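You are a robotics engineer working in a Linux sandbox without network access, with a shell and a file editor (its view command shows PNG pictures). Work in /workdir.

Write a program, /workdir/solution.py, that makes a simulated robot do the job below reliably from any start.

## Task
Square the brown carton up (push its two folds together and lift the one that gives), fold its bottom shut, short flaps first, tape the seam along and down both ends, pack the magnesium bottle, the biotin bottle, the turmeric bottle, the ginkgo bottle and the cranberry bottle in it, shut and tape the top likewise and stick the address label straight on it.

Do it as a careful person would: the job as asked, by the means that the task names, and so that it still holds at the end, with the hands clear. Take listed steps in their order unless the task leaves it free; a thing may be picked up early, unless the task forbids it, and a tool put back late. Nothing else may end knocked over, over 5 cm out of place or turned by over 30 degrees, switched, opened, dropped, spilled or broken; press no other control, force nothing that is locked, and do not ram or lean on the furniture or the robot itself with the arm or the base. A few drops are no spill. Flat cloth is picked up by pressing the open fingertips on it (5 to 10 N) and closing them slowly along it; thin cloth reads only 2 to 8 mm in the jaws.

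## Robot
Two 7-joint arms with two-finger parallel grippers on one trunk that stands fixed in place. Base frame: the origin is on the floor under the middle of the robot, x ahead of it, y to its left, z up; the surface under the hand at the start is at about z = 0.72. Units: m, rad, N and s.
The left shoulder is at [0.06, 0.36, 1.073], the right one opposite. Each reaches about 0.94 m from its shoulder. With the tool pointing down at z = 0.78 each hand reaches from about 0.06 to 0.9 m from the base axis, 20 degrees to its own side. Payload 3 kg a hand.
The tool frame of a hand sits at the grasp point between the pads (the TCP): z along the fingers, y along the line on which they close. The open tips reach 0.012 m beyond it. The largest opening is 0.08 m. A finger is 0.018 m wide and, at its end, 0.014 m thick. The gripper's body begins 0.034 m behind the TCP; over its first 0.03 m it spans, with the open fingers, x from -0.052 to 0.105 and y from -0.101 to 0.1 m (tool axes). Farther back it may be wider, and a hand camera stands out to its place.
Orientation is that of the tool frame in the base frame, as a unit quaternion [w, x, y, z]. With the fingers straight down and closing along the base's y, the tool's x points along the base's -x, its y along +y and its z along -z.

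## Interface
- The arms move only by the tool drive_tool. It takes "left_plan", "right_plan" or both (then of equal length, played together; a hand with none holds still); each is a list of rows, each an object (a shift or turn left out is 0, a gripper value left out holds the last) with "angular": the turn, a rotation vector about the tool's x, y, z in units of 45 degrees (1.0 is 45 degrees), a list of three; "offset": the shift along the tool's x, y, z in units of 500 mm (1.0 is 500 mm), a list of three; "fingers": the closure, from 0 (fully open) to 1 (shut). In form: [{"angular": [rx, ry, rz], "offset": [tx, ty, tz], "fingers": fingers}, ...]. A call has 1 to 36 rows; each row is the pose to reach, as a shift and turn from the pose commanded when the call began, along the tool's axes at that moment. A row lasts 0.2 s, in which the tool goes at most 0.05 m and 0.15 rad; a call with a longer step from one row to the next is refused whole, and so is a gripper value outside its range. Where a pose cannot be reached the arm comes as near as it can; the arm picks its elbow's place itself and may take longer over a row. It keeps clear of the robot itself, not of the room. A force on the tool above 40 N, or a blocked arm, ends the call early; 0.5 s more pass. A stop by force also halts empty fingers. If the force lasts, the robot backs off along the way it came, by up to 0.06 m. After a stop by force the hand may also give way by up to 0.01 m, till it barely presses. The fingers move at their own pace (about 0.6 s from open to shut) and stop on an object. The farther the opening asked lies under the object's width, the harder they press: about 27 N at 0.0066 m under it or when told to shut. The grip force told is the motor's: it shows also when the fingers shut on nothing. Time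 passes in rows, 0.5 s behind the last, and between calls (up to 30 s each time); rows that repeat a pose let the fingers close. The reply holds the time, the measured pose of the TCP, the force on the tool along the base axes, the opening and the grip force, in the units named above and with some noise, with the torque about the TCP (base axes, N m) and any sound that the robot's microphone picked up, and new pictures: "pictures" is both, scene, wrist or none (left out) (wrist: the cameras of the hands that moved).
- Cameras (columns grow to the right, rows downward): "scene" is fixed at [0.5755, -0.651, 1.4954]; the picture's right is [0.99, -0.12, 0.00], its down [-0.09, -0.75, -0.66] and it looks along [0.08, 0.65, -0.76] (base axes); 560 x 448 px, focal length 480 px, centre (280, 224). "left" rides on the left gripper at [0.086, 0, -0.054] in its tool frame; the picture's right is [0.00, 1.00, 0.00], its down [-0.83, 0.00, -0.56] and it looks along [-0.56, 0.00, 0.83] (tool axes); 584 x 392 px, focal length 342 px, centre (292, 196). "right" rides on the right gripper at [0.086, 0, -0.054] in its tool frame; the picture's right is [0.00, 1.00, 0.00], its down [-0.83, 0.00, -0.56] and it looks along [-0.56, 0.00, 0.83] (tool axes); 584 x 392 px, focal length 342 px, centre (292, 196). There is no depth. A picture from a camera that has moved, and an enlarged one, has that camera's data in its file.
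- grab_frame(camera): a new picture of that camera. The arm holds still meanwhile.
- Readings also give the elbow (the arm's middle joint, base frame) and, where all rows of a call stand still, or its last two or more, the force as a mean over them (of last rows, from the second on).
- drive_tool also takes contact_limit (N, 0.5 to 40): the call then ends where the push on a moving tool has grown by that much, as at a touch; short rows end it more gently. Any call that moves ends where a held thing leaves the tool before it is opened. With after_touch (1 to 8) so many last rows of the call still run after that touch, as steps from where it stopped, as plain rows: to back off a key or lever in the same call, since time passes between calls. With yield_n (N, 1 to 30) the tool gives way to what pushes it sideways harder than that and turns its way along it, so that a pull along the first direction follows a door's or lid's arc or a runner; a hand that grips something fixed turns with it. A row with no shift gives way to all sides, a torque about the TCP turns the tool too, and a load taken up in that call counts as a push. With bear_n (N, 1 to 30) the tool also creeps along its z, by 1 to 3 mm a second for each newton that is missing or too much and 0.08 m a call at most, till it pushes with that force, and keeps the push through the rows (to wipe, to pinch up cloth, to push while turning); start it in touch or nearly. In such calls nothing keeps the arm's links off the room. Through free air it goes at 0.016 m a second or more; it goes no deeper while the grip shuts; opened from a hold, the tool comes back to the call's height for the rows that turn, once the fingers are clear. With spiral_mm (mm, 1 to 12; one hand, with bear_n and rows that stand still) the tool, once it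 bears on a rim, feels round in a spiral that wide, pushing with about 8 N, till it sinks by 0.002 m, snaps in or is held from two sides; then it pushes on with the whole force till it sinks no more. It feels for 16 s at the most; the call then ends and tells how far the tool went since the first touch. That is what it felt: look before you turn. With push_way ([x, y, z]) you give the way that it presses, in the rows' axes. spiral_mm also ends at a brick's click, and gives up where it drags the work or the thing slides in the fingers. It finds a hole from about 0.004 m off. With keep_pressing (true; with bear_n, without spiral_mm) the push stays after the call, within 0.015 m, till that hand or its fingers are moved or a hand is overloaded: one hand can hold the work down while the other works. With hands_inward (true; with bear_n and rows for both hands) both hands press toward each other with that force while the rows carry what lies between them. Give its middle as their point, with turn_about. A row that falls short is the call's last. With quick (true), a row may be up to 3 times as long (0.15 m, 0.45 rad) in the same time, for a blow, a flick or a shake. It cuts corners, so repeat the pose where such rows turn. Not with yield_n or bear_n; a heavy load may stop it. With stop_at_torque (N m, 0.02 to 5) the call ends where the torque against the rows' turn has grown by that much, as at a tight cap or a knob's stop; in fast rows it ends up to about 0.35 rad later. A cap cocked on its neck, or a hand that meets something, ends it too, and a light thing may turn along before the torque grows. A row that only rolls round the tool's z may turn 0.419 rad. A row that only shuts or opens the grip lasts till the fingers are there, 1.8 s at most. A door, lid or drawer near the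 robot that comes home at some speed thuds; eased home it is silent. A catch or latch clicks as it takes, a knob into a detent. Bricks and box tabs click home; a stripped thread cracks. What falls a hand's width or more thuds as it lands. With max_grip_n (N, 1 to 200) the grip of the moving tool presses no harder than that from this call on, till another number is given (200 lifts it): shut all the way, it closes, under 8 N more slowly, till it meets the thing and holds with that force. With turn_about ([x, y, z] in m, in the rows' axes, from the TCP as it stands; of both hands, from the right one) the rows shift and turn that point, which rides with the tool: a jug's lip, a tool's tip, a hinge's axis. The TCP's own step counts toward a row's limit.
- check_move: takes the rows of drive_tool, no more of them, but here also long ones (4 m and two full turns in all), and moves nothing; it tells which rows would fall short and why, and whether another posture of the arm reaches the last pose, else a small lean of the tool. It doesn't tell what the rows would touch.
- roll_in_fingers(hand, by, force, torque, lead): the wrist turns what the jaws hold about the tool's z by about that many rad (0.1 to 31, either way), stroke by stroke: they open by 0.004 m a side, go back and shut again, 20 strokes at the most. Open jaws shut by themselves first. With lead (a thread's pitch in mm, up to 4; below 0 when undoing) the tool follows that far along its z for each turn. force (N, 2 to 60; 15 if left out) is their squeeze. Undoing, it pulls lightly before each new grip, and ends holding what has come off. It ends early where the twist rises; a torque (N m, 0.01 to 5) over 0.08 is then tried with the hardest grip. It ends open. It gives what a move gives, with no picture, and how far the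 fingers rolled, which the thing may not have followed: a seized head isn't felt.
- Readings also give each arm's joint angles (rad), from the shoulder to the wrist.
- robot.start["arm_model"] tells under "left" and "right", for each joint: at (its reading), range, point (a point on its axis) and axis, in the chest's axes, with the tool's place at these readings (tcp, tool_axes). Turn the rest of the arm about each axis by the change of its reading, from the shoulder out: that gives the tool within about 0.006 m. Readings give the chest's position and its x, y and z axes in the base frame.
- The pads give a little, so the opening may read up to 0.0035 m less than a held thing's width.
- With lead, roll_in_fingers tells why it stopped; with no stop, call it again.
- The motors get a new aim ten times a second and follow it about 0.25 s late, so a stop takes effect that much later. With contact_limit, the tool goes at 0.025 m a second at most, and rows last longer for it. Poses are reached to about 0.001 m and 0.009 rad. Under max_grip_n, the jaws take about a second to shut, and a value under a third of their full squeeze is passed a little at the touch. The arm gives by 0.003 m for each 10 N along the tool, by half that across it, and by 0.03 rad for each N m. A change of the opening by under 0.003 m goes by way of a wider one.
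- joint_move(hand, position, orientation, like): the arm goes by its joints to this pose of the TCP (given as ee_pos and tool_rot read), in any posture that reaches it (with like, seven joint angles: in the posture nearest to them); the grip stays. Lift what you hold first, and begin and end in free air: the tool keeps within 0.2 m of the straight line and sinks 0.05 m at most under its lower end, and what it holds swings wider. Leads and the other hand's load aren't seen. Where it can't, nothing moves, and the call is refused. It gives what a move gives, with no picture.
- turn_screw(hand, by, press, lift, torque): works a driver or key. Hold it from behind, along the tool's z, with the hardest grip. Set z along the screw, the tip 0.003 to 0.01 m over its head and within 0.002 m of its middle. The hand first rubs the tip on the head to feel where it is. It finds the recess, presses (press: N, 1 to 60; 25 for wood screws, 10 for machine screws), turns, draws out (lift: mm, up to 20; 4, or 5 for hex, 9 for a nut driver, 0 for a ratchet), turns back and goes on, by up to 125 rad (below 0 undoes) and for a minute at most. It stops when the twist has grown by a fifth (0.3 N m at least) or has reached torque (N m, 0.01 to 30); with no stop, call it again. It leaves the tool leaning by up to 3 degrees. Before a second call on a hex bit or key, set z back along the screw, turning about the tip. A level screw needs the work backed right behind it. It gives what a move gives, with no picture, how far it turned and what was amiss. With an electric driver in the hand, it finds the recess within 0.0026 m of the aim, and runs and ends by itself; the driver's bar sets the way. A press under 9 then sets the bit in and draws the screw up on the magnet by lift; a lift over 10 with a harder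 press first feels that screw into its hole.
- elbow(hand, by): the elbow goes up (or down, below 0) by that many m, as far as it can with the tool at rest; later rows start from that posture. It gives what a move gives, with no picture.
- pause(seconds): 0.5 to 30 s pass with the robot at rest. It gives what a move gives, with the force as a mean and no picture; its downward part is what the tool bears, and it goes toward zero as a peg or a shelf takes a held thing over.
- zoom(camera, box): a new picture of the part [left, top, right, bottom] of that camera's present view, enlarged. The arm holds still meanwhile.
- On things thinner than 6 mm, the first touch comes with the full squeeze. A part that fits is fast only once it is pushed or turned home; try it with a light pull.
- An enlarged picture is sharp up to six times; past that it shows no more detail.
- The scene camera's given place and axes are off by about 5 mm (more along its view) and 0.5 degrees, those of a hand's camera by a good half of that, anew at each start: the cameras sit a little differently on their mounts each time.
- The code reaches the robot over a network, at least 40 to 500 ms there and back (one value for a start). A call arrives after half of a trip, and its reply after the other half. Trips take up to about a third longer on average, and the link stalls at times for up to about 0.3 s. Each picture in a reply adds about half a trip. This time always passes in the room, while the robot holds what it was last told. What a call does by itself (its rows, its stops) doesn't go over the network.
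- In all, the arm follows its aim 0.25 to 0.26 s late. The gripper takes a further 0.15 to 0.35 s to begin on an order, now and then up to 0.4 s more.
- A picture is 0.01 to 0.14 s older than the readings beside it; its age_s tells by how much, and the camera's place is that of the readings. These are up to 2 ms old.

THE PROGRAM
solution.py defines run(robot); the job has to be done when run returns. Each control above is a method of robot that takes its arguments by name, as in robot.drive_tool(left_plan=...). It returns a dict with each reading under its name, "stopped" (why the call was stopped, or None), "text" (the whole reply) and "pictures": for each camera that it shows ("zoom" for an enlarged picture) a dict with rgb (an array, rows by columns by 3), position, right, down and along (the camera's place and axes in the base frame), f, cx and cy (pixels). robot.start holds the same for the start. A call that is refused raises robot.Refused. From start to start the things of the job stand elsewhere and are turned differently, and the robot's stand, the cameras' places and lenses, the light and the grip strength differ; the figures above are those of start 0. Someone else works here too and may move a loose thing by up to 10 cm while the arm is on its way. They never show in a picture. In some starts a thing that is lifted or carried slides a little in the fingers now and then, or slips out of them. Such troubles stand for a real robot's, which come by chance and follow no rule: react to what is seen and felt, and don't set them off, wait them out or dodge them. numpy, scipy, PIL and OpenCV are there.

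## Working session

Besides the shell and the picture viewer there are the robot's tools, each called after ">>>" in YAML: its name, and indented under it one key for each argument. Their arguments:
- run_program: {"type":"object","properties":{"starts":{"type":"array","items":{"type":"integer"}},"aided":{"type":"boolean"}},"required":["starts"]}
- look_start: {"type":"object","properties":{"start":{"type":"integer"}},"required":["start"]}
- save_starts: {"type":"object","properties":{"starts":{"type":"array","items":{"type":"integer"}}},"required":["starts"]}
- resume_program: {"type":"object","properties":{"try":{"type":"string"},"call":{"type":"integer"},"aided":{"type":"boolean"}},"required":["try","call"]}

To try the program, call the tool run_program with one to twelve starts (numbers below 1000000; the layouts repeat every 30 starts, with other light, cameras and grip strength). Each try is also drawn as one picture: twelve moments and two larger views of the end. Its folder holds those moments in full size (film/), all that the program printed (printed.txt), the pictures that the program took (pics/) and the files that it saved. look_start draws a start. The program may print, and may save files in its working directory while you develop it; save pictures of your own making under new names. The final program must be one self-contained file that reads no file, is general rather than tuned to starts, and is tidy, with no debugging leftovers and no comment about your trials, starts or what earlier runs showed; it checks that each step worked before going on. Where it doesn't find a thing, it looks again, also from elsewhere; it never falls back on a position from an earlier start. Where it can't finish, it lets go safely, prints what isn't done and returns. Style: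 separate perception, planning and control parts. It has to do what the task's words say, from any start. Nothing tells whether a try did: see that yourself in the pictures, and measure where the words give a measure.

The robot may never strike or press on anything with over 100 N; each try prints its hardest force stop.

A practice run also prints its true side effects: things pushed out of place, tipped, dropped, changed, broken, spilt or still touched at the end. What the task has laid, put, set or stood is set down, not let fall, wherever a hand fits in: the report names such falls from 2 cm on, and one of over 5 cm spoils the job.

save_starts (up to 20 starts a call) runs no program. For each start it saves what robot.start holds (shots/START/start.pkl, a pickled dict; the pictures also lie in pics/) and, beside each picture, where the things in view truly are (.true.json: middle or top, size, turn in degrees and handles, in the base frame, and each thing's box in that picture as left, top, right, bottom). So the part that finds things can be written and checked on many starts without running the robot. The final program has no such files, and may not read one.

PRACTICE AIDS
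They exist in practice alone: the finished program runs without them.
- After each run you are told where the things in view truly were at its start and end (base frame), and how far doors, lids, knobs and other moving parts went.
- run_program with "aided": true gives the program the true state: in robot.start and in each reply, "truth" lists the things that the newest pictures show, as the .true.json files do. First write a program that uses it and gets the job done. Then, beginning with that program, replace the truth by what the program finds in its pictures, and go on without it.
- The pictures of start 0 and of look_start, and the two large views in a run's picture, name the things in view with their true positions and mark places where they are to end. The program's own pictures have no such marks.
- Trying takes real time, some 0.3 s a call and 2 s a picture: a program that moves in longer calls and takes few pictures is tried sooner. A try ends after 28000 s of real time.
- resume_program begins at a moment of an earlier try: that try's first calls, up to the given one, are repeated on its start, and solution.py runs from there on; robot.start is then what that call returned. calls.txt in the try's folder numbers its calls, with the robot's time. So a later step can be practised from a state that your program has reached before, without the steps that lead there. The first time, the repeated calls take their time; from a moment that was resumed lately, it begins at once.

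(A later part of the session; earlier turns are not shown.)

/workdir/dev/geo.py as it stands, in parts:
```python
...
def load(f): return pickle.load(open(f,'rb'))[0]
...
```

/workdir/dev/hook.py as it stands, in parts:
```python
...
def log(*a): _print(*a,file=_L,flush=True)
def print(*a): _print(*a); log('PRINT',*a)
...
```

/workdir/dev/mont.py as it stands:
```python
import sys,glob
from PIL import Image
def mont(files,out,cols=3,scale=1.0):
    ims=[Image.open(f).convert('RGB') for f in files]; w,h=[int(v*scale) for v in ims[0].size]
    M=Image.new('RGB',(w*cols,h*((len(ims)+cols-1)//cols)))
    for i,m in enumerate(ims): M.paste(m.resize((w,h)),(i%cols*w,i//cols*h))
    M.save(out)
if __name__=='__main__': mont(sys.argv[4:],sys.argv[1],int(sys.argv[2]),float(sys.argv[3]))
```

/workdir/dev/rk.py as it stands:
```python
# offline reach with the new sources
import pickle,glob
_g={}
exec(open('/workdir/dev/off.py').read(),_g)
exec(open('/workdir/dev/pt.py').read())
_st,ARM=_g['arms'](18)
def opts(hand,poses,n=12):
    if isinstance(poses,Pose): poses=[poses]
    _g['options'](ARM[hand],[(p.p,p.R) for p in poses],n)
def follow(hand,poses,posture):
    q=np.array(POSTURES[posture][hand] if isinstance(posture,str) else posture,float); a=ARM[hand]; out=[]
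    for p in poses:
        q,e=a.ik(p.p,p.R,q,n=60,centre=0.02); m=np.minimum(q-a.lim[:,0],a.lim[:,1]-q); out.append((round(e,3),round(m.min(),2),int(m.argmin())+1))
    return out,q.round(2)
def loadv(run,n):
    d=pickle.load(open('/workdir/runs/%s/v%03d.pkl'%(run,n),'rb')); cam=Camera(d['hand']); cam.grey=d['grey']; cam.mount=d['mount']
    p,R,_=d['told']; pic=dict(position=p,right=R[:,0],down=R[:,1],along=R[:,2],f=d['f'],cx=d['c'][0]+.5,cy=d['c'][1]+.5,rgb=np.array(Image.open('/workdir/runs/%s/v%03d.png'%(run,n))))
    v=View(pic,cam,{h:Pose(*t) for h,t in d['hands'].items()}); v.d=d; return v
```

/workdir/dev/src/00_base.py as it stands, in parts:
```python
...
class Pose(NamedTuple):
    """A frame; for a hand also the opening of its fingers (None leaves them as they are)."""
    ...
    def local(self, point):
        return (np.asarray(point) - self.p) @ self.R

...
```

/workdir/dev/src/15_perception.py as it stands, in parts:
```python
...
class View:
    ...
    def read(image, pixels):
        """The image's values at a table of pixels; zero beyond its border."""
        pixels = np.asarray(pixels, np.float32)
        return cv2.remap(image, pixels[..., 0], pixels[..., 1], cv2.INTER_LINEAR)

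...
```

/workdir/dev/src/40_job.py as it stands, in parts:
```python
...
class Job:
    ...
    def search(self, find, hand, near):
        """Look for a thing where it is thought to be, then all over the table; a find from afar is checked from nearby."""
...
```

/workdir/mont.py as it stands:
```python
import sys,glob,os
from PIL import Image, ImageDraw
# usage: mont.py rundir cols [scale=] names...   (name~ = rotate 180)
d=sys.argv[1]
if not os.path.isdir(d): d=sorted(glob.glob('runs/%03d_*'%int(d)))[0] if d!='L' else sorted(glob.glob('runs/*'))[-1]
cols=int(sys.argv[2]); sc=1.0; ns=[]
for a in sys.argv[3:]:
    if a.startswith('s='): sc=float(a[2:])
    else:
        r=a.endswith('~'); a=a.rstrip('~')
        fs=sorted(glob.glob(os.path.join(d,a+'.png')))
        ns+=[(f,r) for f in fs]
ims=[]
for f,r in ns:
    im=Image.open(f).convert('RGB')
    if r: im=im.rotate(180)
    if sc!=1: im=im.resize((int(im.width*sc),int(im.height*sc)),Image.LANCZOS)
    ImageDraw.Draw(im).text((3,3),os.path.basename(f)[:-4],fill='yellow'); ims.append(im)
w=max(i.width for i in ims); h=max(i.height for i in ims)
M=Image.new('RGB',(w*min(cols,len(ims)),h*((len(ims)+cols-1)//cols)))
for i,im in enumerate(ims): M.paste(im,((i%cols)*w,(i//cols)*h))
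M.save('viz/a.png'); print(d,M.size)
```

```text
truly, at the end (base frame, m): brown carton middle [0.625, -0.032, 0.777], turned 1.0 degrees; address label middle [0.621, -0.135, 0.835], turned -89.0 degrees; brown carton left top flap middle [0.561, -0.109, 0.829], turned to 89.8 degrees (shut 90.0, open 0.0); brown carton front top flap middle [0.626, -0.07, 0.833], turned to 90.1 degrees (shut 90.0, open 0.0); brown carton back top flap middle [0.633, -0.147, 0.833], turned to 90.1 degrees (shut 90.0, open 0.0); brown carton left wall middle [0.523, -0.111, 0.777], turned to 87.5 degrees (shut 90.0, open 0.0); brown carton back wall middle [0.634, -0.185, 0.777], turned to 92.5 degrees (shut 90.0, open 0.0); brown carton right top flap middle [0.698, -0.109, 0.829], turned to 89.8 degrees (shut 90.0, open 0.0); brown carton right wall middle [0.736, -0.106, 0.777], turned to 87.5 degrees (shut 90.0, open 0.0)
truly, parts that move: brown carton back bottom flap turns from 90 (shut) to 0 (open) degrees: 0 at the start, -1.3 to 90.3 on the way, 90 at the end; brown carton back wall turns from 90 (shut) to 0 (open) degrees: 178 at the start, 45 to 178 on the way, 92.5 at the end; brown carton front bottom flap turns from 90 (shut) to 0 (open) degrees: 0 at the start, -1.4 to 90.3 on the way, 90 at the end; brown carton left bottom flap turns from 90 (shut) to 0 (open) degrees: 0 at the start, 0 to 92.4 on the way, 89.7 at the end; brown carton left wall turns from 90 (shut) to 0 (open) degrees: 2 at the start, 2 to 87.9 on the way, 87.5 at the end; brown carton back top flap turns from 90 (shut) to 0 (open) degrees: 0 at the start, -164.2 to 90.7 on the way, 90.1 at the end; brown carton front top flap turns from 90 (shut) to 0 (open) degrees: 0 at the start, -164.9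 to 90.3 on the way, 90.1 at the end; brown carton left top flap turns from 90 (shut) to 0 (open) degrees: 0 at the start, 0 to 101.1 on the way, 89.8 at the end
The carton is packed, taped and labelled.

start 126: the program ran to its end; ended at 947 s after 541 calls; force stops 0; side effects: none; picture: runs/082_start126/film.png
truly, at the start (base frame, m): brown carton middle [0.685, -0.04, 0.722], turned -89.0 degrees; magnesium bottle middle [0.606, 0.142, 0.764], turned -87.0 degrees; brown carton inside top [0.636, -0.041, 0.798], turned -89.0 degrees; biotin bottle middle [0.669, 0.266, 0.758], turned -89.0 degrees; turmeric bottle middle [0.723, 0.12, 0.763], turned -66.0 degrees; ginkgo bottle middle [0.744, 0.243, 0.761], turned -76.0 degrees; cranberry bottle middle [0.825, 0.176, 0.762], turned -101.0 degrees; address label middle [0.941, 0.172, 0.795], turned -98.0 degrees; display hook middle [0.721, 0.363, 0.755], turned -90.0 degrees; stand post middle [0.815, 0.375, 0.809], turned -90.0 degrees; display hook middle [0.721, 0.415, 0.755], turned -90.0 degrees; brown carton back bottom flap middle [0.595, -0.192, 0.731], turned to 0.0 degrees (shut 90.0, open 0.0); brown carton right bottom flap middle [0.6, -0.222, 0.724], turned to -0.0 degrees (shut 90.0, open 0.0); display hook middle [0.721, 0.467, 0.755], turned -90.0 degrees; stand post middle [0.815, 0.455, 0.809], turned -90.0 degrees; parts holder middle [0.755, 0.415, 0.742], turned -90.0 degrees
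truly, at the end (base frame, m): brown carton middle [0.627, -0.04, 0.777], turned 0.0 degrees; address label middle [0.619, -0.147, 0.835], turned -91.0 degrees; brown carton left top flap middle [0.561, -0.114, 0.829], turned to 89.9 degrees (shut 90.0, open 0.0); brown carton back top flap middle [0.632, -0.155, 0.833], turned to 90.2 degrees (shut 90.0, open 0.0); brown carton front top flap middle [0.626, -0.078, 0.833], turned to 90.2 degrees (shut 90.0, open 0.0); brown carton left wall middle [0.522, -0.116, 0.777], turned to 87.4 degrees (shut 90.0, open 0.0); brown carton back wall middle [0.632, -0.193, 0.777], turned to 92.6 degrees (shut 90.0, open 0.0); brown carton right top flap middle [0.698, -0.119, 0.829], turned to 89.9 degrees (shut 90.0, open 0.0); brown carton front bottom flap middle [0.626, -0.078, 0.722], turned to 90.0 degrees (shut 90.0, open 0.0); brown carton right wall middle [0.736, -0.117, 0.777], turned to 87.4 degrees (shut 90.0, open 0.0)
truly, parts that move: brown carton back bottom flap turns from 90 (shut) to 0 (open) degrees: 0 at the start, -1.5 to 90.3 on the way, 90 at the end; brown carton right bottom flap turns from 90 (shut) to 0 (open) degrees: -0 at the start, -0 to 91.8 on the way, 89.7 at the end; brown carton left bottom flap turns from 90 (shut) to 0 (open) degrees: 0 at the start, 0 to 91.3 on the way, 89.7 at the end; brown carton front bottom flap turns from 90 (shut) to 0 (open) degrees: 0 at the start, -1.5 to 90.3 on the way, 90 at the end; brown carton back wall turns from 90 (shut) to 0 (open) degrees: 178 at the start, 45 to 178 on the way, 92.6 at the end; brown carton right wall turns from 90 (shut) to 0 (open) degrees: 2 at the start, 2 to 135 on the way, 87.4 at the end; brown carton left wall turns from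 90 (shut) to 0 (open) degrees: 2 at the start, 2 to 135 on the way, 87.4 at the end; brown carton left top flap turns from 90 (shut) to 0 (open) degrees: 0 at the start, 0 to 101.1 on the way, 89.9 at the end
The carton is packed, taped and labelled.

start 127: the program ran to its end; ended at 1239 s after 575 calls; force stops 0; side effects: none; picture: runs/082_start127/film.png
truly, at the start (base frame, m): brown carton middle [0.744, -0.03, 0.722], turned -93.0 degrees; magnesium bottle middle [0.607, 0.13, 0.764], turned -75.0 degrees; brown carton inside top [0.694, -0.027, 0.798], turned -93.0 degrees; biotin bottle middle [0.685, 0.232, 0.758], turned -102.0 degrees; turmeric bottle middle [0.7, 0.128, 0.763], turned -59.0 degrees; ginkgo bottle middle [0.766, 0.242, 0.761], turned -114.0 degrees; cranberry bottle middle [0.824, 0.147, 0.762], turned -115.0 degrees; address label middle [0.935, 0.201, 0.795], turned -80.0 degrees; brown carton back bottom flap middle [0.643, -0.175, 0.731], turned to 0.0 degrees (shut 90.0, open 0.0); brown carton right bottom flap middle [0.645, -0.205, 0.724], turned to -0.0 degrees (shut 90.0, open 0.0); brown carton back wall middle [0.737, -0.179, 0.731], turned to 178.0 degrees (shut 90.0, open 0.0); brown carton right wall middle [0.735, -0.21, 0.724], turned to 2.0 degrees (shut 90.0, open 0.0); display hook middle [0.721, 0.363, 0.755], turned -90.0 degrees; display hook middle [0.721, 0.415, 0.755], turned -90.0 degrees; brown carton front bottom flap middle [0.65, -0.025, 0.722], turned to 0.0 degrees (shut 90.0, open 0.0); stand post middle [0.815, 0.375, 0.809], turned -90.0 degrees
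truly, at the end (base frame, m): brown carton middle [0.624, -0.033, 0.777], turned 1.0 degrees; address label middle [0.627, -0.134, 0.835], turned -88.0 degrees; brown carton left top flap middle [0.56, -0.109, 0.829], turned to 89.8 degrees (shut 90.0, open 0.0); brown carton back top flap middle [0.632, -0.148, 0.833], turned to 90.1 degrees (shut 90.0, open 0.0); brown carton front top flap middle [0.625, -0.071, 0.833], turned to 90.1 degrees (shut 90.0, open 0.0); brown carton left wall middle [0.522, -0.112, 0.777], turned to 87.6 degrees (shut 90.0, open 0.0); brown carton back wall middle [0.633, -0.186, 0.777], turned to 92.4 degrees (shut 90.0, open 0.0); brown carton right top flap middle [0.697, -0.109, 0.829], turned to 89.8 degrees (shut 90.0, open 0.0); brown carton right wall middle [0.735, -0.107, 0.777], turned to 87.6 degrees (shut 90.0, open 0.0)
truly, parts that move: brown carton back bottom flap turns from 90 (shut) to 0 (open) degrees: 0 at the start, -1.5 to 90.3 on the way, 90 at the end; brown carton right bottom flap turns from 90 (shut) to 0 (open) degrees: -0 at the start, -0 to 92.1 on the way, 89.7 at the end; brown carton back wall turns from 90 (shut) to 0 (open) degrees: 178 at the start, 45 to 178 on the way, 92.4 at the end; brown carton right wall turns from 90 (shut) to 0 (open) degrees: 2 at the start, 2 to 135 on the way, 87.6 at the end; brown carton front bottom flap turns from 90 (shut) to 0 (open) degrees: 0 at the start, -1.5 to 90.3 on the way, 90 at the end; brown carton left bottom flap turns from 90 (shut) to 0 (open) degrees: 0 at the start, 0 to 91.5 on the way, 89.7 at the end; brown carton left wall turns from 90 (shut) to 0 (open) degrees: 2 at the start, 2 to 88.3 on the way, 87.6 at the end; brown carton left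 top flap turns from 90 (shut) to 0 (open) degrees: 0 at the start, 0 to 101.1 on the way, 89.8 at the end
Trying again: the fingers did not catch the ginkgo bottle
The carton is packed, taped and labelled.

start 128: the program ran to its end; ended at 943 s after 518 calls; force stops 0; side effects: none; picture: runs/082_start128/film.png
truly, at the start (base frame, m): brown carton middle [0.704, -0.089, 0.722], turned -96.0 degrees; magnesium bottle middle [0.6, 0.138, 0.764], turned -98.0 degrees; brown carton inside top [0.655, -0.084, 0.798], turned -96.0 degrees; biotin bottle middle [0.618, 0.222, 0.758], turned -91.0 degrees; turmeric bottle middle [0.677, 0.09, 0.763], turned -30.0 degrees; ginkgo bottle middle [0.736, 0.253, 0.761], turned -81.0 degrees; cranberry bottle middle [0.768, 0.13, 0.762], turned -61.0 degrees; address label middle [0.925, 0.161, 0.795], turned -115.0 degrees; brown carton back bottom flap middle [0.596, -0.229, 0.731], turned to 0.0 degrees (shut 90.0, open 0.0); brown carton right bottom flap middle [0.597, -0.259, 0.724], turned to -0.0 degrees (shut 90.0, open 0.0); brown carton back wall middle [0.69, -0.238, 0.731], turned to 178.0 degrees (shut 90.0, open 0.0); brown carton front bottom flap middle [0.611, -0.08, 0.722], turned to 0.0 degrees (shut 90.0, open 0.0); brown carton left bottom flap middle [0.617, -0.05, 0.728], turned to 0.0 degrees (shut 90.0, open 0.0); brown carton right wall middle [0.687, -0.268, 0.724], turned to 2.0 degrees (shut 90.0, open 0.0); brown carton left wall middle [0.707, -0.059, 0.728], turned to 2.0 degrees (shut 90.0, open 0.0); display hook middle [0.721, 0.363, 0.755], turned -90.0 degrees
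truly, at the end (base frame, m): brown carton middle [0.629, -0.043, 0.777], turned 1.0 degrees; address label middle [0.625, -0.15, 0.835], turned -90.0 degrees; brown carton left top flap middle [0.564, -0.119, 0.829], turned to 89.8 degrees (shut 90.0, open 0.0); brown carton front top flap middle [0.629, -0.082, 0.833], turned to 90.2 degrees (shut 90.0, open 0.0); brown carton back top flap middle [0.636, -0.159, 0.833], turned to 90.2 degrees (shut 90.0, open 0.0); brown carton left wall middle [0.526, -0.121, 0.777], turned to 87.6 degrees (shut 90.0, open 0.0); brown carton back wall middle [0.636, -0.197, 0.777], turned to 92.4 degrees (shut 90.0, open 0.0); brown carton right top flap middle [0.701, -0.121, 0.829], turned to 89.8 degrees (shut 90.0, open 0.0); brown carton front bottom flap middle [0.629, -0.082, 0.722], turned to 90.0 degrees (shut 90.0, open 0.0); brown carton right wall middle [0.739, -0.119, 0.777], turned to 87.6 degrees (shut 90.0, open 0.0)
truly, parts that move: brown carton back bottom flap turns from 90 (shut) to 0 (open) degrees: 0 at the start, -1.4 to 90.3 on the way, 90 at the end; brown carton right bottom flap turns from 90 (shut) to 0 (open) degrees: -0 at the start, -0 to 92.4 on the way, 89.7 at the end; brown carton back wall turns from 90 (shut) to 0 (open) degrees: 178 at the start, 45 to 178 on the way, 92.4 at the end; brown carton front bottom flap turns from 90 (shut) to 0 (open) degrees: 0 at the start, -1.5 to 90.3 on the way, 90 at the end; brown carton left bottom flap turns from 90 (shut) to 0 (open) degrees: 0 at the start, 0 to 91.1 on the way, 89.7 at the end; brown carton right wall turns from 90 (shut) to 0 (open) degrees: 2 at the start, 2 to 135 on the way, 87.6 at the end; brown carton left wall turns from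 90 (shut) to 0 (open) degrees: 2 at the start, 2 to 135 on the way, 87.6 at the end; brown carton back top flap turns from 90 (shut) to 0 (open) degrees: 0 at the start, -159.7 to 90.6 on the way, 90.2 at the end
The carton is packed, taped and labelled.

start 129: the program ran to its end; ended at 1131 s after 560 calls; force stops 0; side effects: none; picture: runs/082_start129/film.png
truly, at the start (base frame, m): brown carton middle [0.684, -0.042, 0.722], turned -71.0 degrees; magnesium bottle middle [0.606, 0.123, 0.764], turned -65.0 degrees; brown carton inside top [0.637, -0.058, 0.798], turned -71.0 degrees; biotin bottle middle [0.704, 0.239, 0.758], turned -109.0 degrees; turmeric bottle middle [0.715, 0.125, 0.763], turned -65.0 degrees; ginkgo bottle middle [0.79, 0.197, 0.761], turned -81.0 degrees; cranberry bottle middle [0.866, 0.064, 0.762], turned -100.0 degrees; address label middle [0.913, 0.213, 0.795], turned -111.0 degrees; brown carton back bottom flap middle [0.643, -0.214, 0.731], turned to 0.0 degrees (shut 90.0, open 0.0); brown carton back wall middle [0.732, -0.184, 0.731], turned to 178.0 degrees (shut 90.0, open 0.0); brown carton front bottom flap middle [0.595, -0.072, 0.722], turned to 0.0 degrees (shut 90.0, open 0.0); brown carton back top flap middle [0.821, -0.154, 0.731], turned to 0.0 degrees (shut 90.0, open 0.0); red tape gun middle [0.808, -0.402, 0.749], turned 11.0 degrees; brown carton left bottom flap middle [0.589, -0.043, 0.728], turned to 0.0 degrees (shut 90.0, open 0.0); brown carton left wall middle [0.674, -0.014, 0.728], turned to 2.0 degrees (shut 90.0, open 0.0); brown carton front top flap middle [0.773, -0.012, 0.722], turned to 0.0 degrees (shut 90.0, open 0.0)
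truly, at the end (base frame, m): brown carton middle [0.627, -0.043, 0.777], turned -3.0 degrees; address label middle [0.617, -0.148, 0.835], turned -94.0 degrees; brown carton left top flap middle [0.558, -0.114, 0.829], turned to 89.9 degrees (shut 90.0, open 0.0); brown carton back top flap middle [0.627, -0.158, 0.833], turned to 90.2 degrees (shut 90.0, open 0.0); brown carton front top flap middle [0.625, -0.081, 0.833], turned to 90.2 degrees (shut 90.0, open 0.0); brown carton left wall middle [0.519, -0.114, 0.777], turned to 87.6 degrees (shut 90.0, open 0.0); brown carton back wall middle [0.625, -0.196, 0.777], turned to 92.4 degrees (shut 90.0, open 0.0); brown carton right top flap middle [0.695, -0.125, 0.829], turned to 89.9 degrees (shut 90.0, open 0.0); brown carton right wall middle [0.733, -0.125, 0.777], turned to 87.6 degrees (shut 90.0, open 0.0)
truly, parts that move: brown carton back bottom flap turns from 90 (shut) to 0 (open) degrees: 0 at the start, -1.5 to 90.1 on the way, 90 at the end; brown carton back wall turns from 90 (shut) to 0 (open) degrees: 178 at the start, 45 to 178 on the way, 92.4 at the end; brown carton front bottom flap turns from 90 (shut) to 0 (open) degrees: 0 at the start, -1.5 to 90.3 on the way, 90 at the end; brown carton back top flap turns from 90 (shut) to 0 (open) degrees: 0 at the start, -159.2 to 90.6 on the way, 90.2 at the end; brown carton left bottom flap turns from 90 (shut) to 0 (open) degrees: 0 at the start, 0 to 91.2 on the way, 89.7 at the end; brown carton left wall turns from 90 (shut) to 0 (open) degrees: 2 at the start, 2 to 87.6 on the way, 87.6 at the end; brown carton front top flap turns from 90 (shut) to 0 (open) degrees: 0 at the start, -160.3 to 90.3 on the way, 90.2 at the end; brown carton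 left top flap turns from 90 (shut) to 0 (open) degrees: 0 at the start, 0 to 101.1 on the way, 89.9 at the end
Trying again: the fingers did not catch the ginkgo bottle
The carton is packed, taped and labelled.

start 130: the program ran to its end; ended at 1377 s after 756 calls; force stops 0; side effects: none; picture: runs/082_start130/film.png
truly, at the start (base frame, m): brown carton middle [0.687, -0.041, 0.722], turned -99.0 degrees; magnesium bottle middle [0.629, 0.133, 0.764], turned -58.0 degrees; brown carton inside top [0.638, -0.033, 0.798], turned -99.0 degrees; biotin bottle middle [0.627, 0.226, 0.758], turned -136.0 degrees; turmeric bottle middle [0.719, 0.121, 0.763], turned -67.0 degrees; ginkgo bottle middle [0.74, 0.246, 0.761], turned -69.0 degrees; cranberry bottle middle [0.824, 0.101, 0.762], turned -102.0 degrees; address label middle [0.926, 0.249, 0.795], turned -65.0 degrees; display hook middle [0.721, 0.363, 0.755], turned -90.0 degrees; brown carton back wall middle [0.663, -0.189, 0.731], turned to 178.0 degrees (shut 90.0, open 0.0); brown carton back bottom flap middle [0.57, -0.174, 0.731], turned to 0.0 degrees (shut 90.0, open 0.0); display hook middle [0.721, 0.415, 0.755], turned -90.0 degrees; stand post middle [0.815, 0.375, 0.809], turned -90.0 degrees; brown carton back top flap middle [0.756, -0.204, 0.731], turned to 0.0 degrees (shut 90.0, open 0.0); brown carton front bottom flap middle [0.594, -0.026, 0.722], turned to 0.0 degrees (shut 90.0, open 0.0); brown carton left wall middle [0.692, -0.011, 0.728], turned to 2.0 degrees (shut 90.0, open 0.0)
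truly, at the end (base frame, m): brown carton middle [0.599, -0.031, 0.777], turned 3.0 degrees; address label middle [0.598, -0.136, 0.835], turned -88.0 degrees; brown carton left top flap middle [0.537, -0.109, 0.829], turned to 89.8 degrees (shut 90.0, open 0.0); brown carton front top flap middle [0.601, -0.069, 0.833], turned to 90.2 degrees (shut 90.0, open 0.0); brown carton back top flap middle [0.611, -0.146, 0.833], turned to 90.1 degrees (shut 90.0, open 0.0); brown carton left wall middle [0.499, -0.113, 0.777], turned to 87.6 degrees (shut 90.0, open 0.0); brown carton back wall middle [0.613, -0.184, 0.777], turned to 92.4 degrees (shut 90.0, open 0.0); brown carton right top flap middle [0.674, -0.105, 0.829], turned to 89.8 degrees (shut 90.0, open 0.0); brown carton right wall middle [0.712, -0.102, 0.777], turned to 87.6 degrees (shut 90.0, open 0.0)
truly, parts that move: brown carton back wall turns from 90 (shut) to 0 (open) degrees: 178 at the start, 45 to 178 on the way, 92.4 at the end; brown carton back bottom flap turns from 90 (shut) to 0 (open) degrees: 0 at the start, -1.4 to 90.3 on the way, 90 at the end; brown carton back top flap turns from 90 (shut) to 0 (open) degrees: 0 at the start, -163.8 to 90.6 on the way, 90.1 at the end; brown carton front bottom flap turns from 90 (shut) to 0 (open) degrees: 0 at the start, -1.4 to 90.3 on the way, 90 at the end; brown carton left wall turns from 90 (shut) to 0 (open) degrees: 2 at the start, 2 to 88.1 on the way, 87.6 at the end; brown carton left bottom flap turns from 90 (shut) to 0 (open) degrees: 0 at the start, 0 to 91.3 on the way, 89.7 at the end; brown carton left top flap turns from 90 (shut) to 0 (open) degrees: 0 at the start, 0 to 101.1 on the way, 89.8 at the end; brown carton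 front top flap turns from 90 (shut) to 0 (open) degrees: 0 at the start, -163.8 to 90.3 on the way, 90.2 at the end
Trying again: the fingers did not catch the magnesium bottle
Trying again: the tape did not catch
Trying again: the tape did not catch
Trying again: the tape did not catch
The carton is packed, taped and labelled.
```

```bash
cd /workdir; cat > /tmp/t2.py <<'E'
import glob,re,sys
for d in sorted(glob.glob('runs/'+sys.argv[1])):
    L=open(d+'/trace.txt').read().split('\n'); G=open(d+'/log.txt').read()
    for i,l in enumerate(L):
        if 'meet_wall' in l and 'drive' in l:
            s='';j=i+1; n=int(l.split()[0])
            while 'follow' in L[j]:
                m=re.search(r'F\[\s*(\S+)\s+(\S+)\s+(\S+?)\s*\]',L[j]); f=float(m.group(1))
                s+=('S' if 'snap' in L[j] else 'R' if 'rip' in L[j] else '.')+('%d'%max(0,round(f)) if j-i<9 else ''); j+=1
            se=[re.search(r"seat %d .*?'aside': (\S+), 'sink': (\S+), 'pivot': (\S+)}"%k,G) for k in (n-6,n-3)]
            se=[np and '%4.1f %4.1f %4.1f'%(1e3*float(np.group(1)),1e3*float(np.group(2)),float(np.group(3))) for np in se]
            ro=re.search(r'roll %d \d+ \d+ (\[.*?\]) grip (\d+)'%n,G)
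            print(d[10:],n,'*' if 'rip' in L[i] else ' ','%-30s'%s,se,ro and ro.groups(),re.search(r'g0\.0\d+',l).group(0))
E
python3 /tmp/t2.py '082*'; ls runs/082_start121/film
```

```text
tart102 232 * .4.4.4.4.5R4.6.4.R....R..RRR.  [' 0.2  2.1  0.3', '-0.4  5.7  4.4'] ('[-4.  0. -0.]', '28') g0.0217
tart102 457 * .4.5.4.5R5.3.6R4......R..RR.R  [' 0.3  1.8 -0.3', ' 0.0  3.8  3.0'] ('[-2. -2. -1.]', '28') g0.0219
tart120 202 * .6.5R5.6R5.4.6R4.......RRR.    ['-0.7  2.1  0.1', ' 0.0  5.6  3.1'] ('[-1. -1. -0.]', '36') g0.0217
tart120 472   R3.6.5R4.6.5R6.6......R.RRR    ['-0.6  1.9 -0.5', ' 0.3  4.5  2.1'] ('[ 1.  1. -0.]', '36') g0.0218
tart121 200   .6.6.4.7.5.5.6.4..........     [' 2.7  2.5 -3.9', ' 1.6  4.7  4.0'] ('[-0. -1. -1.]', '45') g0.0220
tart121 257   .3.5.5.5.5.3.6.6............   [' 2.3  4.2 -5.1', ' 1.5  5.5  3.7'] ('[-1.  1.  1.]', '45') g0.0219
tart121 316   .5.4.6.6.6.5.5.3..........     [' 2.8  2.6 -3.7', ' 1.5  4.9  3.4'] ('[0. 1. 1.]', '45') g0.0220
tart121 373   .4.5.4.5.4.6.5.4............   [' 2.4  3.3 -4.4', ' 1.3  4.5  2.9'] ('[-1. -1.  0.]', '45') g0.0222
tart121 432   R6.5R5.5.6R6.5.4R.....RR.R     [' 1.9  6.3  0.8', ' 1.2  4.9  2.6'] ('[ 1.  2. -1.]', '45') g0.0221
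tart121 690 * .5.5.5.6.7.6.5.5...........    [' 3.4 -0.3 -2.5', ' 1.8  4.4  3.7'] ('[ 0. -3. -2.]', '45') g0.0217
tart121 795   R4.5.4.6R6.5R5.7.....R.R.RR    [' 2.2  5.3 -0.7', ' 1.8  3.4  1.2'] ('[ 2. -1.  0.]', '45') g0.0218
tart122 222   R3.5.4R5.5R5.6.2......RRR.R    [' 2.5  1.1  0.4', ' 1.0  1.1 -0.1'] ('[-2. -0.  1.]', '40') g0.0217
tart122 445   R4.5.5R6.5.6R5.7.....R...RR.R  [' 2.7  2.5  0.4', ' 0.4  1.5 -0.4'] ('[-1.  0. -0.]', '39') g0.0218
tart123 211 * .6.6R5.5R4.5.7R3......RR.R.    [None, ' 0.4  1.6  4.2'] ('[ 1. -1.  1.]', '44') g0.0215
tart123 434   .6.6.5.6.5.4.6.4..........     [' 0.2 -9.4  0.7', ' 1.0  1.1  3.4'] ('[4. 1. 0.]', '44') g0.0217
tart123 498   .5.5.6.5.6.5.5.6............   [' 0.5 -7.8  0.6', ' 2.0  6.4  5.4'] ('[5. 0. 0.]', '44') g0.0221
tart123 564   .4.5.6.6.6.5.6.3..........     [' 0.4 -8.2  0.4', ' 1.7  3.4  2.6'] ('[ 5. -0. -1.]', '44') g0.0218
tart123 628   .4.7.5.6.6.4.6.4...........    [' 2.8 -1.8 -3.7', ' 1.2  5.4  2.7'] ('[ 3. -0.  1.]', '44') g0.0217
tart123 693 * .3.4.4.5.6R6.6R6.......R.RRR   [' 2.1  0.9 -4.5', ' 2.0  1.3 -0.2'] ('[ 2. -0. -0.]', '44') g0.0220
tart124 204   R5.5R5.6R4.5.6.2.....R..RRRR   ['-1.2  0.4 -0.3', '-2.1  0.1 -1.1'] ('[-0. -0.  2.]', '35') g0.0219
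tart124 427   R4.4.6.6R5.5R6.6......R.RRR    ['-1.3 -0.6 -0.6', '-1.9  0.9 -1.0'] ('[ 5. -1.  0.]', '35') g0.0218
tart125 184   R5.6.6R6.5.5R6.6.R......RRR.   [' 2.5  0.5  0.1', ' 1.5  3.2  1.8'] ('[-2.  2.  2.]', '36') g0.0219
tart125 408 * .5.5.5.5R6.7R5.6..R....RRR     [' 1.5  5.7 -3.0', ' 0.8  6.5  1.5'] ('[ 2.  1. -4.]', '36') g0.0219
tart126 185 * .6.4.6R4.5.6R5.4.......R.RR.   [' 2.9  1.1 -1.4', ' 1.6  2.8 -0.4'] ('[-1. -0.  2.]', '33') g0.0219
tart126 406 * .2.2.4.5.5R5.4.4.R.......R...RRR [' 2.6  2.0 -1.4', ' 1.6  4.1 -0.4'] ('[ 1. -0.  3.]', '33') g0.0217
tart127 162   .3.3.3.4R3.6.4.5R....R....R.RRRR [' 1.6  2.3 -0.1', ' 2.1  3.7  3.7'] ('[-11.  -1.  -0.]', '21') g0.0220
tart127 432   .4R4.5.5.4.4.4.5...R..R....R...RRR [' 0.1 -5.1 -0.7', ' 0.8  3.6  2.5'] ('[-12.   1.  -1.]', '21') g0.0220
tart128 161 * .4.6.6R5.6.7R4.5.......R.R.R   [' 2.1  2.8  1.2', ' 0.8  2.7  0.9'] ('[-2. -1.  0.]', '32') g0.0218
tart128 383   R5.5.6R5.5R5.5.3......R..R.RR  [' 1.9  3.0  1.7', ' 0.8  0.8 -0.2'] ('[2. 1. 1.]', '33') g0.0217
tart129 181   R4.5.6R6.6R5.5.4R......RRR.    [' 1.6  0.6 -0.6', ' 1.2  4.8  2.7'] ('[0. 1. 1.]', '35') g0.0219
tart129 427   R4.6.5.5R6.5R6.5.......R.RRR   ['-0.1 -4.5  0.5', ' 0.7  4.5  2.2'] ('[4. 1. 1.]', '35') g0.0219
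tart130 165   R4.4.6.6R6.6R6.5.......RRRR.   [' 0.8  2.4 -4.0', ' 2.3  1.2  0.9'] ('[2. 1. 1.]', '36') g0.0218
tart130 429   .4.5.4.6.5.5.4.6............   [' 1.4  0.6 -7.2', ' 1.5  3.0  1.7'] ('[-0.  1.  0.]', '36') g0.0219
tart130 495   .4.6.6.5.6.5.5.2..........     [' 2.0 -4.8 -5.7', ' 1.3  2.0  2.9'] ('[ 1. -1. -0.]', '36') g0.0220
tart130 559   .5.6.5.5.6.5.6.3..........     [' 1.9 -3.3 -6.0', ' 1.5  1.2  1.7'] ('[2. 0. 0.]', '36') g0.0217
tart130 623 * .5.5R6.4.5R5.6.2.....R.RRR.    [' 2.1 -2.4 -1.5', ' 2.2  1.4  4.9'] ('[0. 2. 0.]', '36') g0.0220
00_0s.png
01_48s.png
02_95s.png
03_154s.png
04_246s.png
05_389s.png
06_638s.png
07_788s.png
08_975s.png
09_1202s.png
10_1482s.png
11_1757s.png
```

```bash
cd /workdir; cat > /tmp/t5.py <<'E'
exec(open('/workdir/dev/rk.py').read())
import re
for d in sorted(glob.glob('runs/08[01]_*')):
    G=open(d+'/log.txt').read()
    for m in re.finditer(r"seat (\d+) \{'aside': (\S+), 'sink': (\S+), 'pivot': (\S+)\} \[(.*?)\]\n  seat (\d+) \{'aside': (\S+), 'sink': (\S+), 'pivot': (\S+)\} \[(.*?)\]\n  roll .*? grip (\d+)",G):
        g=m.groups(); a=np.array(g[4].split(),float); b=np.array(g[9].split(),float)
        print(d[5:],g[0],'grip',g[10],'true',a,(b-a).round(1),'est %.1f %.1f | %.1f %.1f'%(1e3*float(g[2]),float(g[3]),1e3*float(g[7]),float(g[8])))
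print(pickle.load(open('runs/081_start103/v162.pkl','rb'))['truth']['red tape gun'])
E
python3 /tmp/t5.py; python3 dev/mont.py /tmp/m.png 2 0.9 runs/082_start121/v194.png runs/082_start121/v197.png runs/082_start123/v428.png runs/082_start123/v431.png
```

```text
080_start42 197 grip 36 true [-27.8  17.3   2.7] [-0.1 -0.8  0.5] est 0.7 -0.2 | 4.2 3.5
080_start44 155 grip 35 true [-27.7  17.2   2.8] [-1.4 -1.2  0. ] est 2.1 0.3 | 4.0 1.2
080_start44 532 grip 35 true [-27.4  17.9   3.1] [ 0.3 -0.2  0.6] est 2.0 0.3 | 2.5 -0.1
080_start47 200 grip 43 true [-27.4  17.2   3. ] [ 0.  -0.1  0. ] est 1.0 -2.1 | 1.5 -0.5
080_start47 419 grip 42 true [-27.5  17.2   2.9] [-0.9  0.   1.4] est -0.4 -3.4 | 3.3 -0.1
080_start50 158 grip 34 true [-27.8  17.8   3.6] [ 0.2 -0.7 -0.2] est 2.7 1.6 | 2.7 1.5
080_start90 212 grip 28 true [-27.7  17.6   3.6] [ 0.6 -0.8 -0.7] est 4.7 0.4 | 4.5 1.9
080_start90 308 grip 28 true [-28.   17.4   3.4] [-0.3 -0.1 -0.9] est 2.3 -2.1 | 4.8 1.7
080_start90 405 grip 28 true [-28.1  17.3   1.8] [-1.4 -0.1 -0.4] est 1.1 -1.5 | 2.6 1.5
080_start90 536 grip 28 true [-28.3  16.9   2.7] [0.6 0.4 0.3] est 3.1 0.6 | 3.4 1.5
080_start91 179 grip 20 true [-27.8  17.3   3.2] [1.5 0.  5.2] est 2.3 1.3 | 0.9 7.8
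080_start91 451 grip 20 true [-27.2  17.3   3.5] [ 0.8 -0.8  4.7] est 1.7 0.8 | 0.7 7.5
080_start94 197 grip 38 true [-27.1  17.6   3. ] [ 0.8 -0.4  0.5] est 2.0 0.2 | 3.0 0.2
080_start94 288 grip 38 true [-27.5  17.6   3.6] [ 0.  -0.3  0.6] est 3.0 0.2 | 4.9 0.9
080_start94 385 grip 39 true [-27.6  17.1   2.5] [ 0.   0.3 -0.1] est 1.4 -0.2 | 3.1 0.8
080_start96 178 grip 42 true [-28.9  17.5   3.3] [ 1.2 -0.1  2.4] est 3.7 0.5 | 5.6 4.5
080_start96 437 grip 42 true [-28.1  17.6   4.8] [ 0.3 -0.1  1. ] est 5.0 0.4 | 7.6 2.6
080_start97 158 grip 24 true [-27.4  17.2   3.1] [-0.9 -0.2  0.7] est 0.6 0.8 | 0.3 0.3
080_start98 170 grip 43 true [-27.5  17.1   3.4] [-0.2  0.1  0.9] est 0.5 -0.9 | 4.8 2.4
080_start98 510 grip 43 true [-27.8  17.1   3.3] [ 0.6 -0.2  0.4] est 0.3 -1.3 | 3.0 0.3
081_start101 196 grip 41 true [-26.8  17.6   3.6] [-1.  -0.3  0.7] est 2.0 -0.6 | 5.9 3.0
081_start101 488 grip 41 true [-27.1  17.1   3.9] [0.3 0.5 1.3] est 2.5 -0.3 | 8.7 4.2
081_start101 620 grip 41 true [-27.4  17.7   3.5] [-0.7 -0.6  0.6] est 1.3 -0.8 | 6.0 2.9
081_start102 196 grip 28 true [-27.8  16.6   3.6] [-0.8 -0.1  0.8] est 2.2 0.6 | 6.0 3.2
081_start103 159 grip 39 true [-27.7  16.8   3.8] [-0.2  0.6  0.1] est -2.5 -3.8 | 2.7 3.4
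081_start103 546 grip 38 true [-27.5  17.2   3.6] [-0.6 -0.6  0.7] est 4.7 -1.9 | 1.8 0.8
081_start42 197 grip 36 true [-27.1  17.4   3.2] [-0.8 -0.3  0.9] est 1.9 -0.1 | 4.6 3.3
081_start42 541 grip 36 true [-27.9  17.2   3.4] [-0.2 -0.3  0.5] est 2.3 -0.2 | 3.8 1.5
081_start50 158 grip 34 true [-27.6  17.1   3.4] [-0.9  0.6  0. ] est 1.7 0.5 | 2.3 1.0
081_start50 476 grip 34 true [-27.8  16.6   3.5] [ 0.5  0.8 -0.1] est 1.4 -0.4 | 5.8 2.6
081_start90 201 grip 28 true [-27.4  17.3   3.5] [-1.4 -0.2 -0.1] est 4.6 0.3 | 5.0 2.0
081_start90 467 grip 28 true [-28.1  16.7   2.6] [-0.7  0.7  0.6] est 3.3 0.8 | 4.9 3.2
081_start93 222 grip 37 true [-27.   16.9   4.5] [0.  0.6 1.1] est 5.9 -3.0 | 6.3 4.3
081_start93 317 grip 37 true [-27.4  17.7   3.6] [ 0.6 -1.1  1. ] est 0.8 0.3 | 5.5 3.0
081_start94 213 grip 39 true [-27.3  17.7   3.3] [-0.5 -0.4 -0.2] est 2.5 0.1 | 4.0 1.4
081_start95 178 grip 38 true [-27.5  17.4   4.3] [0. 0. 0.] est 3.5 -0.5 | 6.6 2.6
081_start97 157 grip 24 true [-27.8  17.1   3.1] [0.3 0.  1.3] est 3.0 -1.0 | 1.5 3.4
081_start98 168 grip 43 true [-27.9  17.3   3.3] [0.2 0.  0.8] est -0.5 -1.9 | 4.3 2.3
081_start98 473 grip 43 true [-27.6  18.    4.4] [-0.3 -0.8 -0.1] est 2.2 -0.1 | 4.8 1.9
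{'name': 'red tape gun', 'centre': [0.855, -0.12, 1.005], 'size': [0.307, 0.125, 0.058], 'yaw': 86.0, 'tilt': 91, 'foot_top_z': [0.851, 1.159], 'handles': [[0.837, -0.122, 1.099]]}
```

View /tmp/m.png

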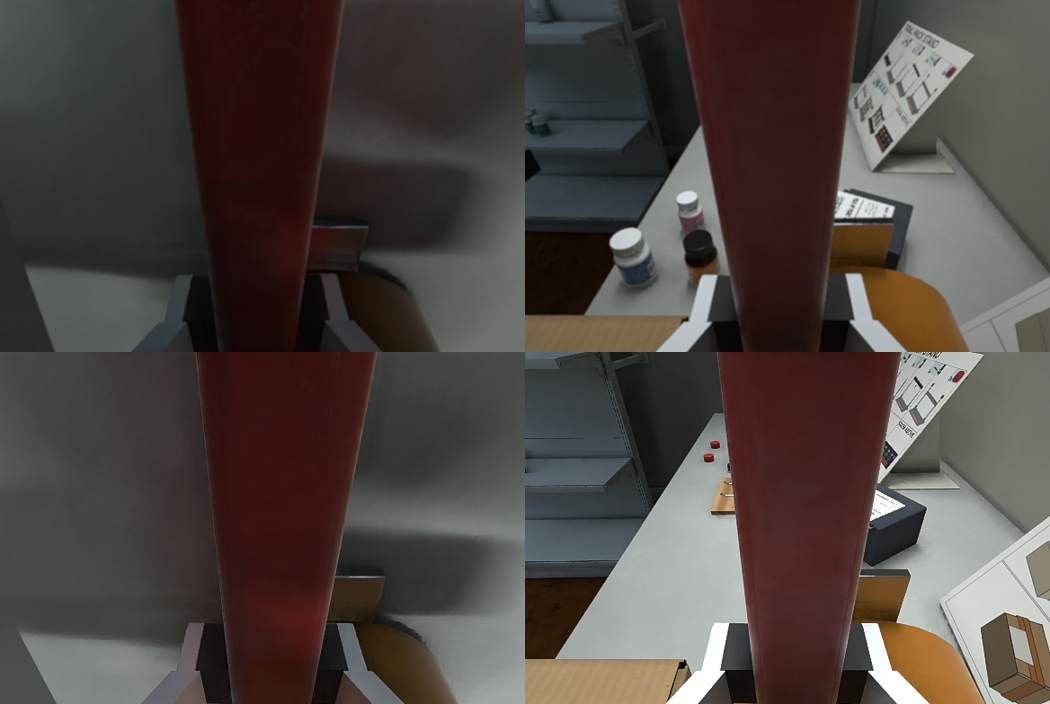

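```bash
cd /workdir; cat > /tmp/seatdata.py <<'E'
exec(open('/workdir/dev/rk.py').read())
import re,os
D=[]
for d in sorted(glob.glob('/workdir/runs/0[78]*_*')):
    if d.split('/')[-1]<'077' or not os.path.exists(d+'/log.txt'): continue
    G=open(d+'/log.txt').read()
    for m in re.finditer(r"seat (\d+) .*\n  seat (\d+) .*\n  roll .*? grip (\d+)",G):
        try: V=[loadv(d.split('/')[-1],int(k)) for k in m.groups()[:2]]
        except Exception as e: continue
        D.append((d.split('/')[-1],int(m.group(1)),int(m.group(3)),V))
def hand(v): return Pose(*v.d['hands']['right'])
def true(v):
    t=v.d['truth'].get('red tape gun') if v.d['truth'] else None
    if not t: return None
    h=hand(v); return h.local(t['centre'])*1e3,h.local(t['handles'][0])*1e3,t.get('tilt',0)-np.degrees(np.arccos(-h.R[2,2]))
E
cat > /tmp/t6.py <<'E'
exec(open('/tmp/seatdata.py').read())
print(len(D))
for r,n,g,V in D:
    a,b=true(V[0]),true(V[1])
    if a and r>'079': print(r[:3],r[9:],n,g,a[0].round(0),a[1].round(0),'|',b[0].round(0),b[1].round(0),round(b[2],1))
E
python3 /tmp/t6.py | head -48
```

```text
79
080 42 197 36 [-28.  17.   3.] [66.  1.  2.] | [-28.  17.   3.] [66. -0.  2.] 0.2
080 44 155 35 [-28.  17.   3.] [65. -1.  3.] | [-29.  16.   3.] [65. -0.  4.] 0.2
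080 44 532 35 [-27.  18.   3.] [66.  0.  3.] | [-27.  18.   4.] [67.  0.  4.] 0.2
080 47 200 43 [-27.  17.   3.] [67.  1.  3.] | [-27.  17.   3.] [66.  1.  2.] 1.2
080 47 419 42 [-28.  17.   3.] [66.  1.  3.] | [-28.  17.   4.] [66. -0.  3.] 0.5
080 50 158 34 [-28.  18.   4.] [66.  0.  3.] | [-28.  17.   3.] [65. -0.  3.] 0.1
080 90 212 28 [-28.  18.   4.] [66.  0.  3.] | [-27.  17.   3.] [67.  0.  3.] 0.3
080 90 308 28 [-28.  17.   3.] [66.  0.  4.] | [-28.  17.   2.] [66.  0.  3.] 0.3
080 90 405 28 [-28.  17.   2.] [66. -0.  2.] | [-29.  17.   1.] [65. -1.  1.] 0.2
080 90 536 28 [-28.  17.   3.] [66.  0.  2.] | [-28.  17.   3.] [65. -1.  2.] 1.2
080 91 179 20 [-28.  17.   3.] [65.  1.  4.] | [-26.  17.   8.] [66.  0. -7.] 9.5
080 91 451 20 [-27.  17.   3.] [66.  1.  3.] | [-26.  16.   8.] [66.  0. -6.] 9.4
080 94 197 38 [-27.  18.   3.] [66.  1.  3.] | [-26.  17.   4.] [67.  0.  3.] 0.4
080 94 288 38 [-28.  18.   4.] [66.  1.  4.] | [-28.  17.   4.] [66. -0.  4.] 0.5
080 94 385 39 [-28.  17.   3.] [66.  0.  3.] | [-28.  17.   2.] [66.  0.  3.] 0.2
080 96 178 42 [-29.  17.   3.] [64.  1.  4.] | [-28.  17.   6.] [65. -0. -0.] 3.8
080 96 437 42 [-28.  18.   5.] [66.  1.  4.] | [-28.  18.   6.] [66.  0.  4.] 0.6
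080 97 158 24 [-27.  17.   3.] [66.  0.  3.] | [-28.  17.   4.] [66.  0.  2.] 1.2
080 98 170 43 [-27.  17.   3.] [66. -0.  3.] | [-28.  17.   4.] [66. -1.  3.] 0.3
080 98 510 43 [-28.  17.   3.] [66.  0.  4.] | [-27.  17.   4.] [67.  0.  3.] 0.2
081 100 160 27 [-28.  17.   3.] [66.  0.  3.] | [-27.  17.   4.] [66. -0.  2.] 1.3
081 100 380 27 [-27.  17.   4.] [67.  2.  3.] | [-27.  17.   7.] [66.  1. -1.] 4.4
081 101 196 41 [-27.  18.   4.] [66.  1.  4.] | [-28.  17.   4.] [66. -0.  2.] 1.3
081 101 488 41 [-27.  17.   4.] [66.  1.  4.] | [-27.  18.   5.] [66.  1.  4.] 0.5
081 101 620 41 [-27.  18.   3.] [66.  0.  3.] | [-28.  17.   4.] [66.  0.  4.] 0.6
081 102 196 28 [-28.  17.   4.] [66. -0.  3.] | [-29.  17.   4.] [65.  0.  4.] 0.3
081 103 159 39 [-28.  17.   4.] [66.  0.  3.] | [-28.  17.   4.] [66. -0.  2.] 1.0
081 103 216 38 [-28.  17.   4.] [66.  1.  3.] | [-28.  16.   5.] [66. -0.  3.] 1.2
081 103 546 38 [-28.  17.   4.] [66.  0.  3.] | [-28.  17.   4.] [65. -0.  3.] 0.9
081 42 197 36 [-27.  17.   3.] [67.  0.  4.] | [-28.  17.   4.] [66.  0.  3.] 0.5
081 42 541 36 [-28.  17.   3.] [65.  0.  4.] | [-28.  17.   4.] [66.  0.  4.] 0.3
081 50 158 34 [-28.  17.   3.] [66.  0.  3.] | [-28.  18.   3.] [66. -0.  3.] 0.2
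081 50 476 34 [-28.  17.   3.] [65.  1.  3.] | [-27.  17.   3.] [66. -0.  3.] 0.3
081 90 201 28 [-27.  17.   3.] [65.  0.  4.] | [-29.  17.   3.] [65. -0.  3.] -0.0
081 90 467 28 [-28.  17.   3.] [66.  1.  2.] | [-29.  17.   3.] [64.  1.  1.] 1.1
081 93 222 37 [-27.  17.   4.] [66.  2.  4.] | [-27.  18.   6.] [66. -0.  3.] 1.1
081 93 317 37 [-27.  18.   4.] [67.  0.  3.] | [-27.  17.   5.] [66. -0.  4.] 0.1
081 94 213 39 [-27.  18.   3.] [66.  1.  3.] | [-28.  17.   3.] [66.  0.  2.] 0.1
081 95 178 38 [-27.  17.   4.] [66.  1.  5.] | [-27.  17.   4.] [66. -0.  4.] 0.5
081 97 157 24 [-28.  17.   3.] [66.  1.  3.] | [-27.  17.   4.] [66.  0. -1.] 2.9
081 98 168 43 [-28.  17.   3.] [66.  0.  3.] | [-28.  17.   4.] [66.  0.  3.] 0.3
081 98 473 43 [-28.  18.   4.] [66. -0.  4.] | [-28.  17.   4.] [65.  0.  4.] 0.4<string>:15: RuntimeWarning: invalid value encountered in arccos
```

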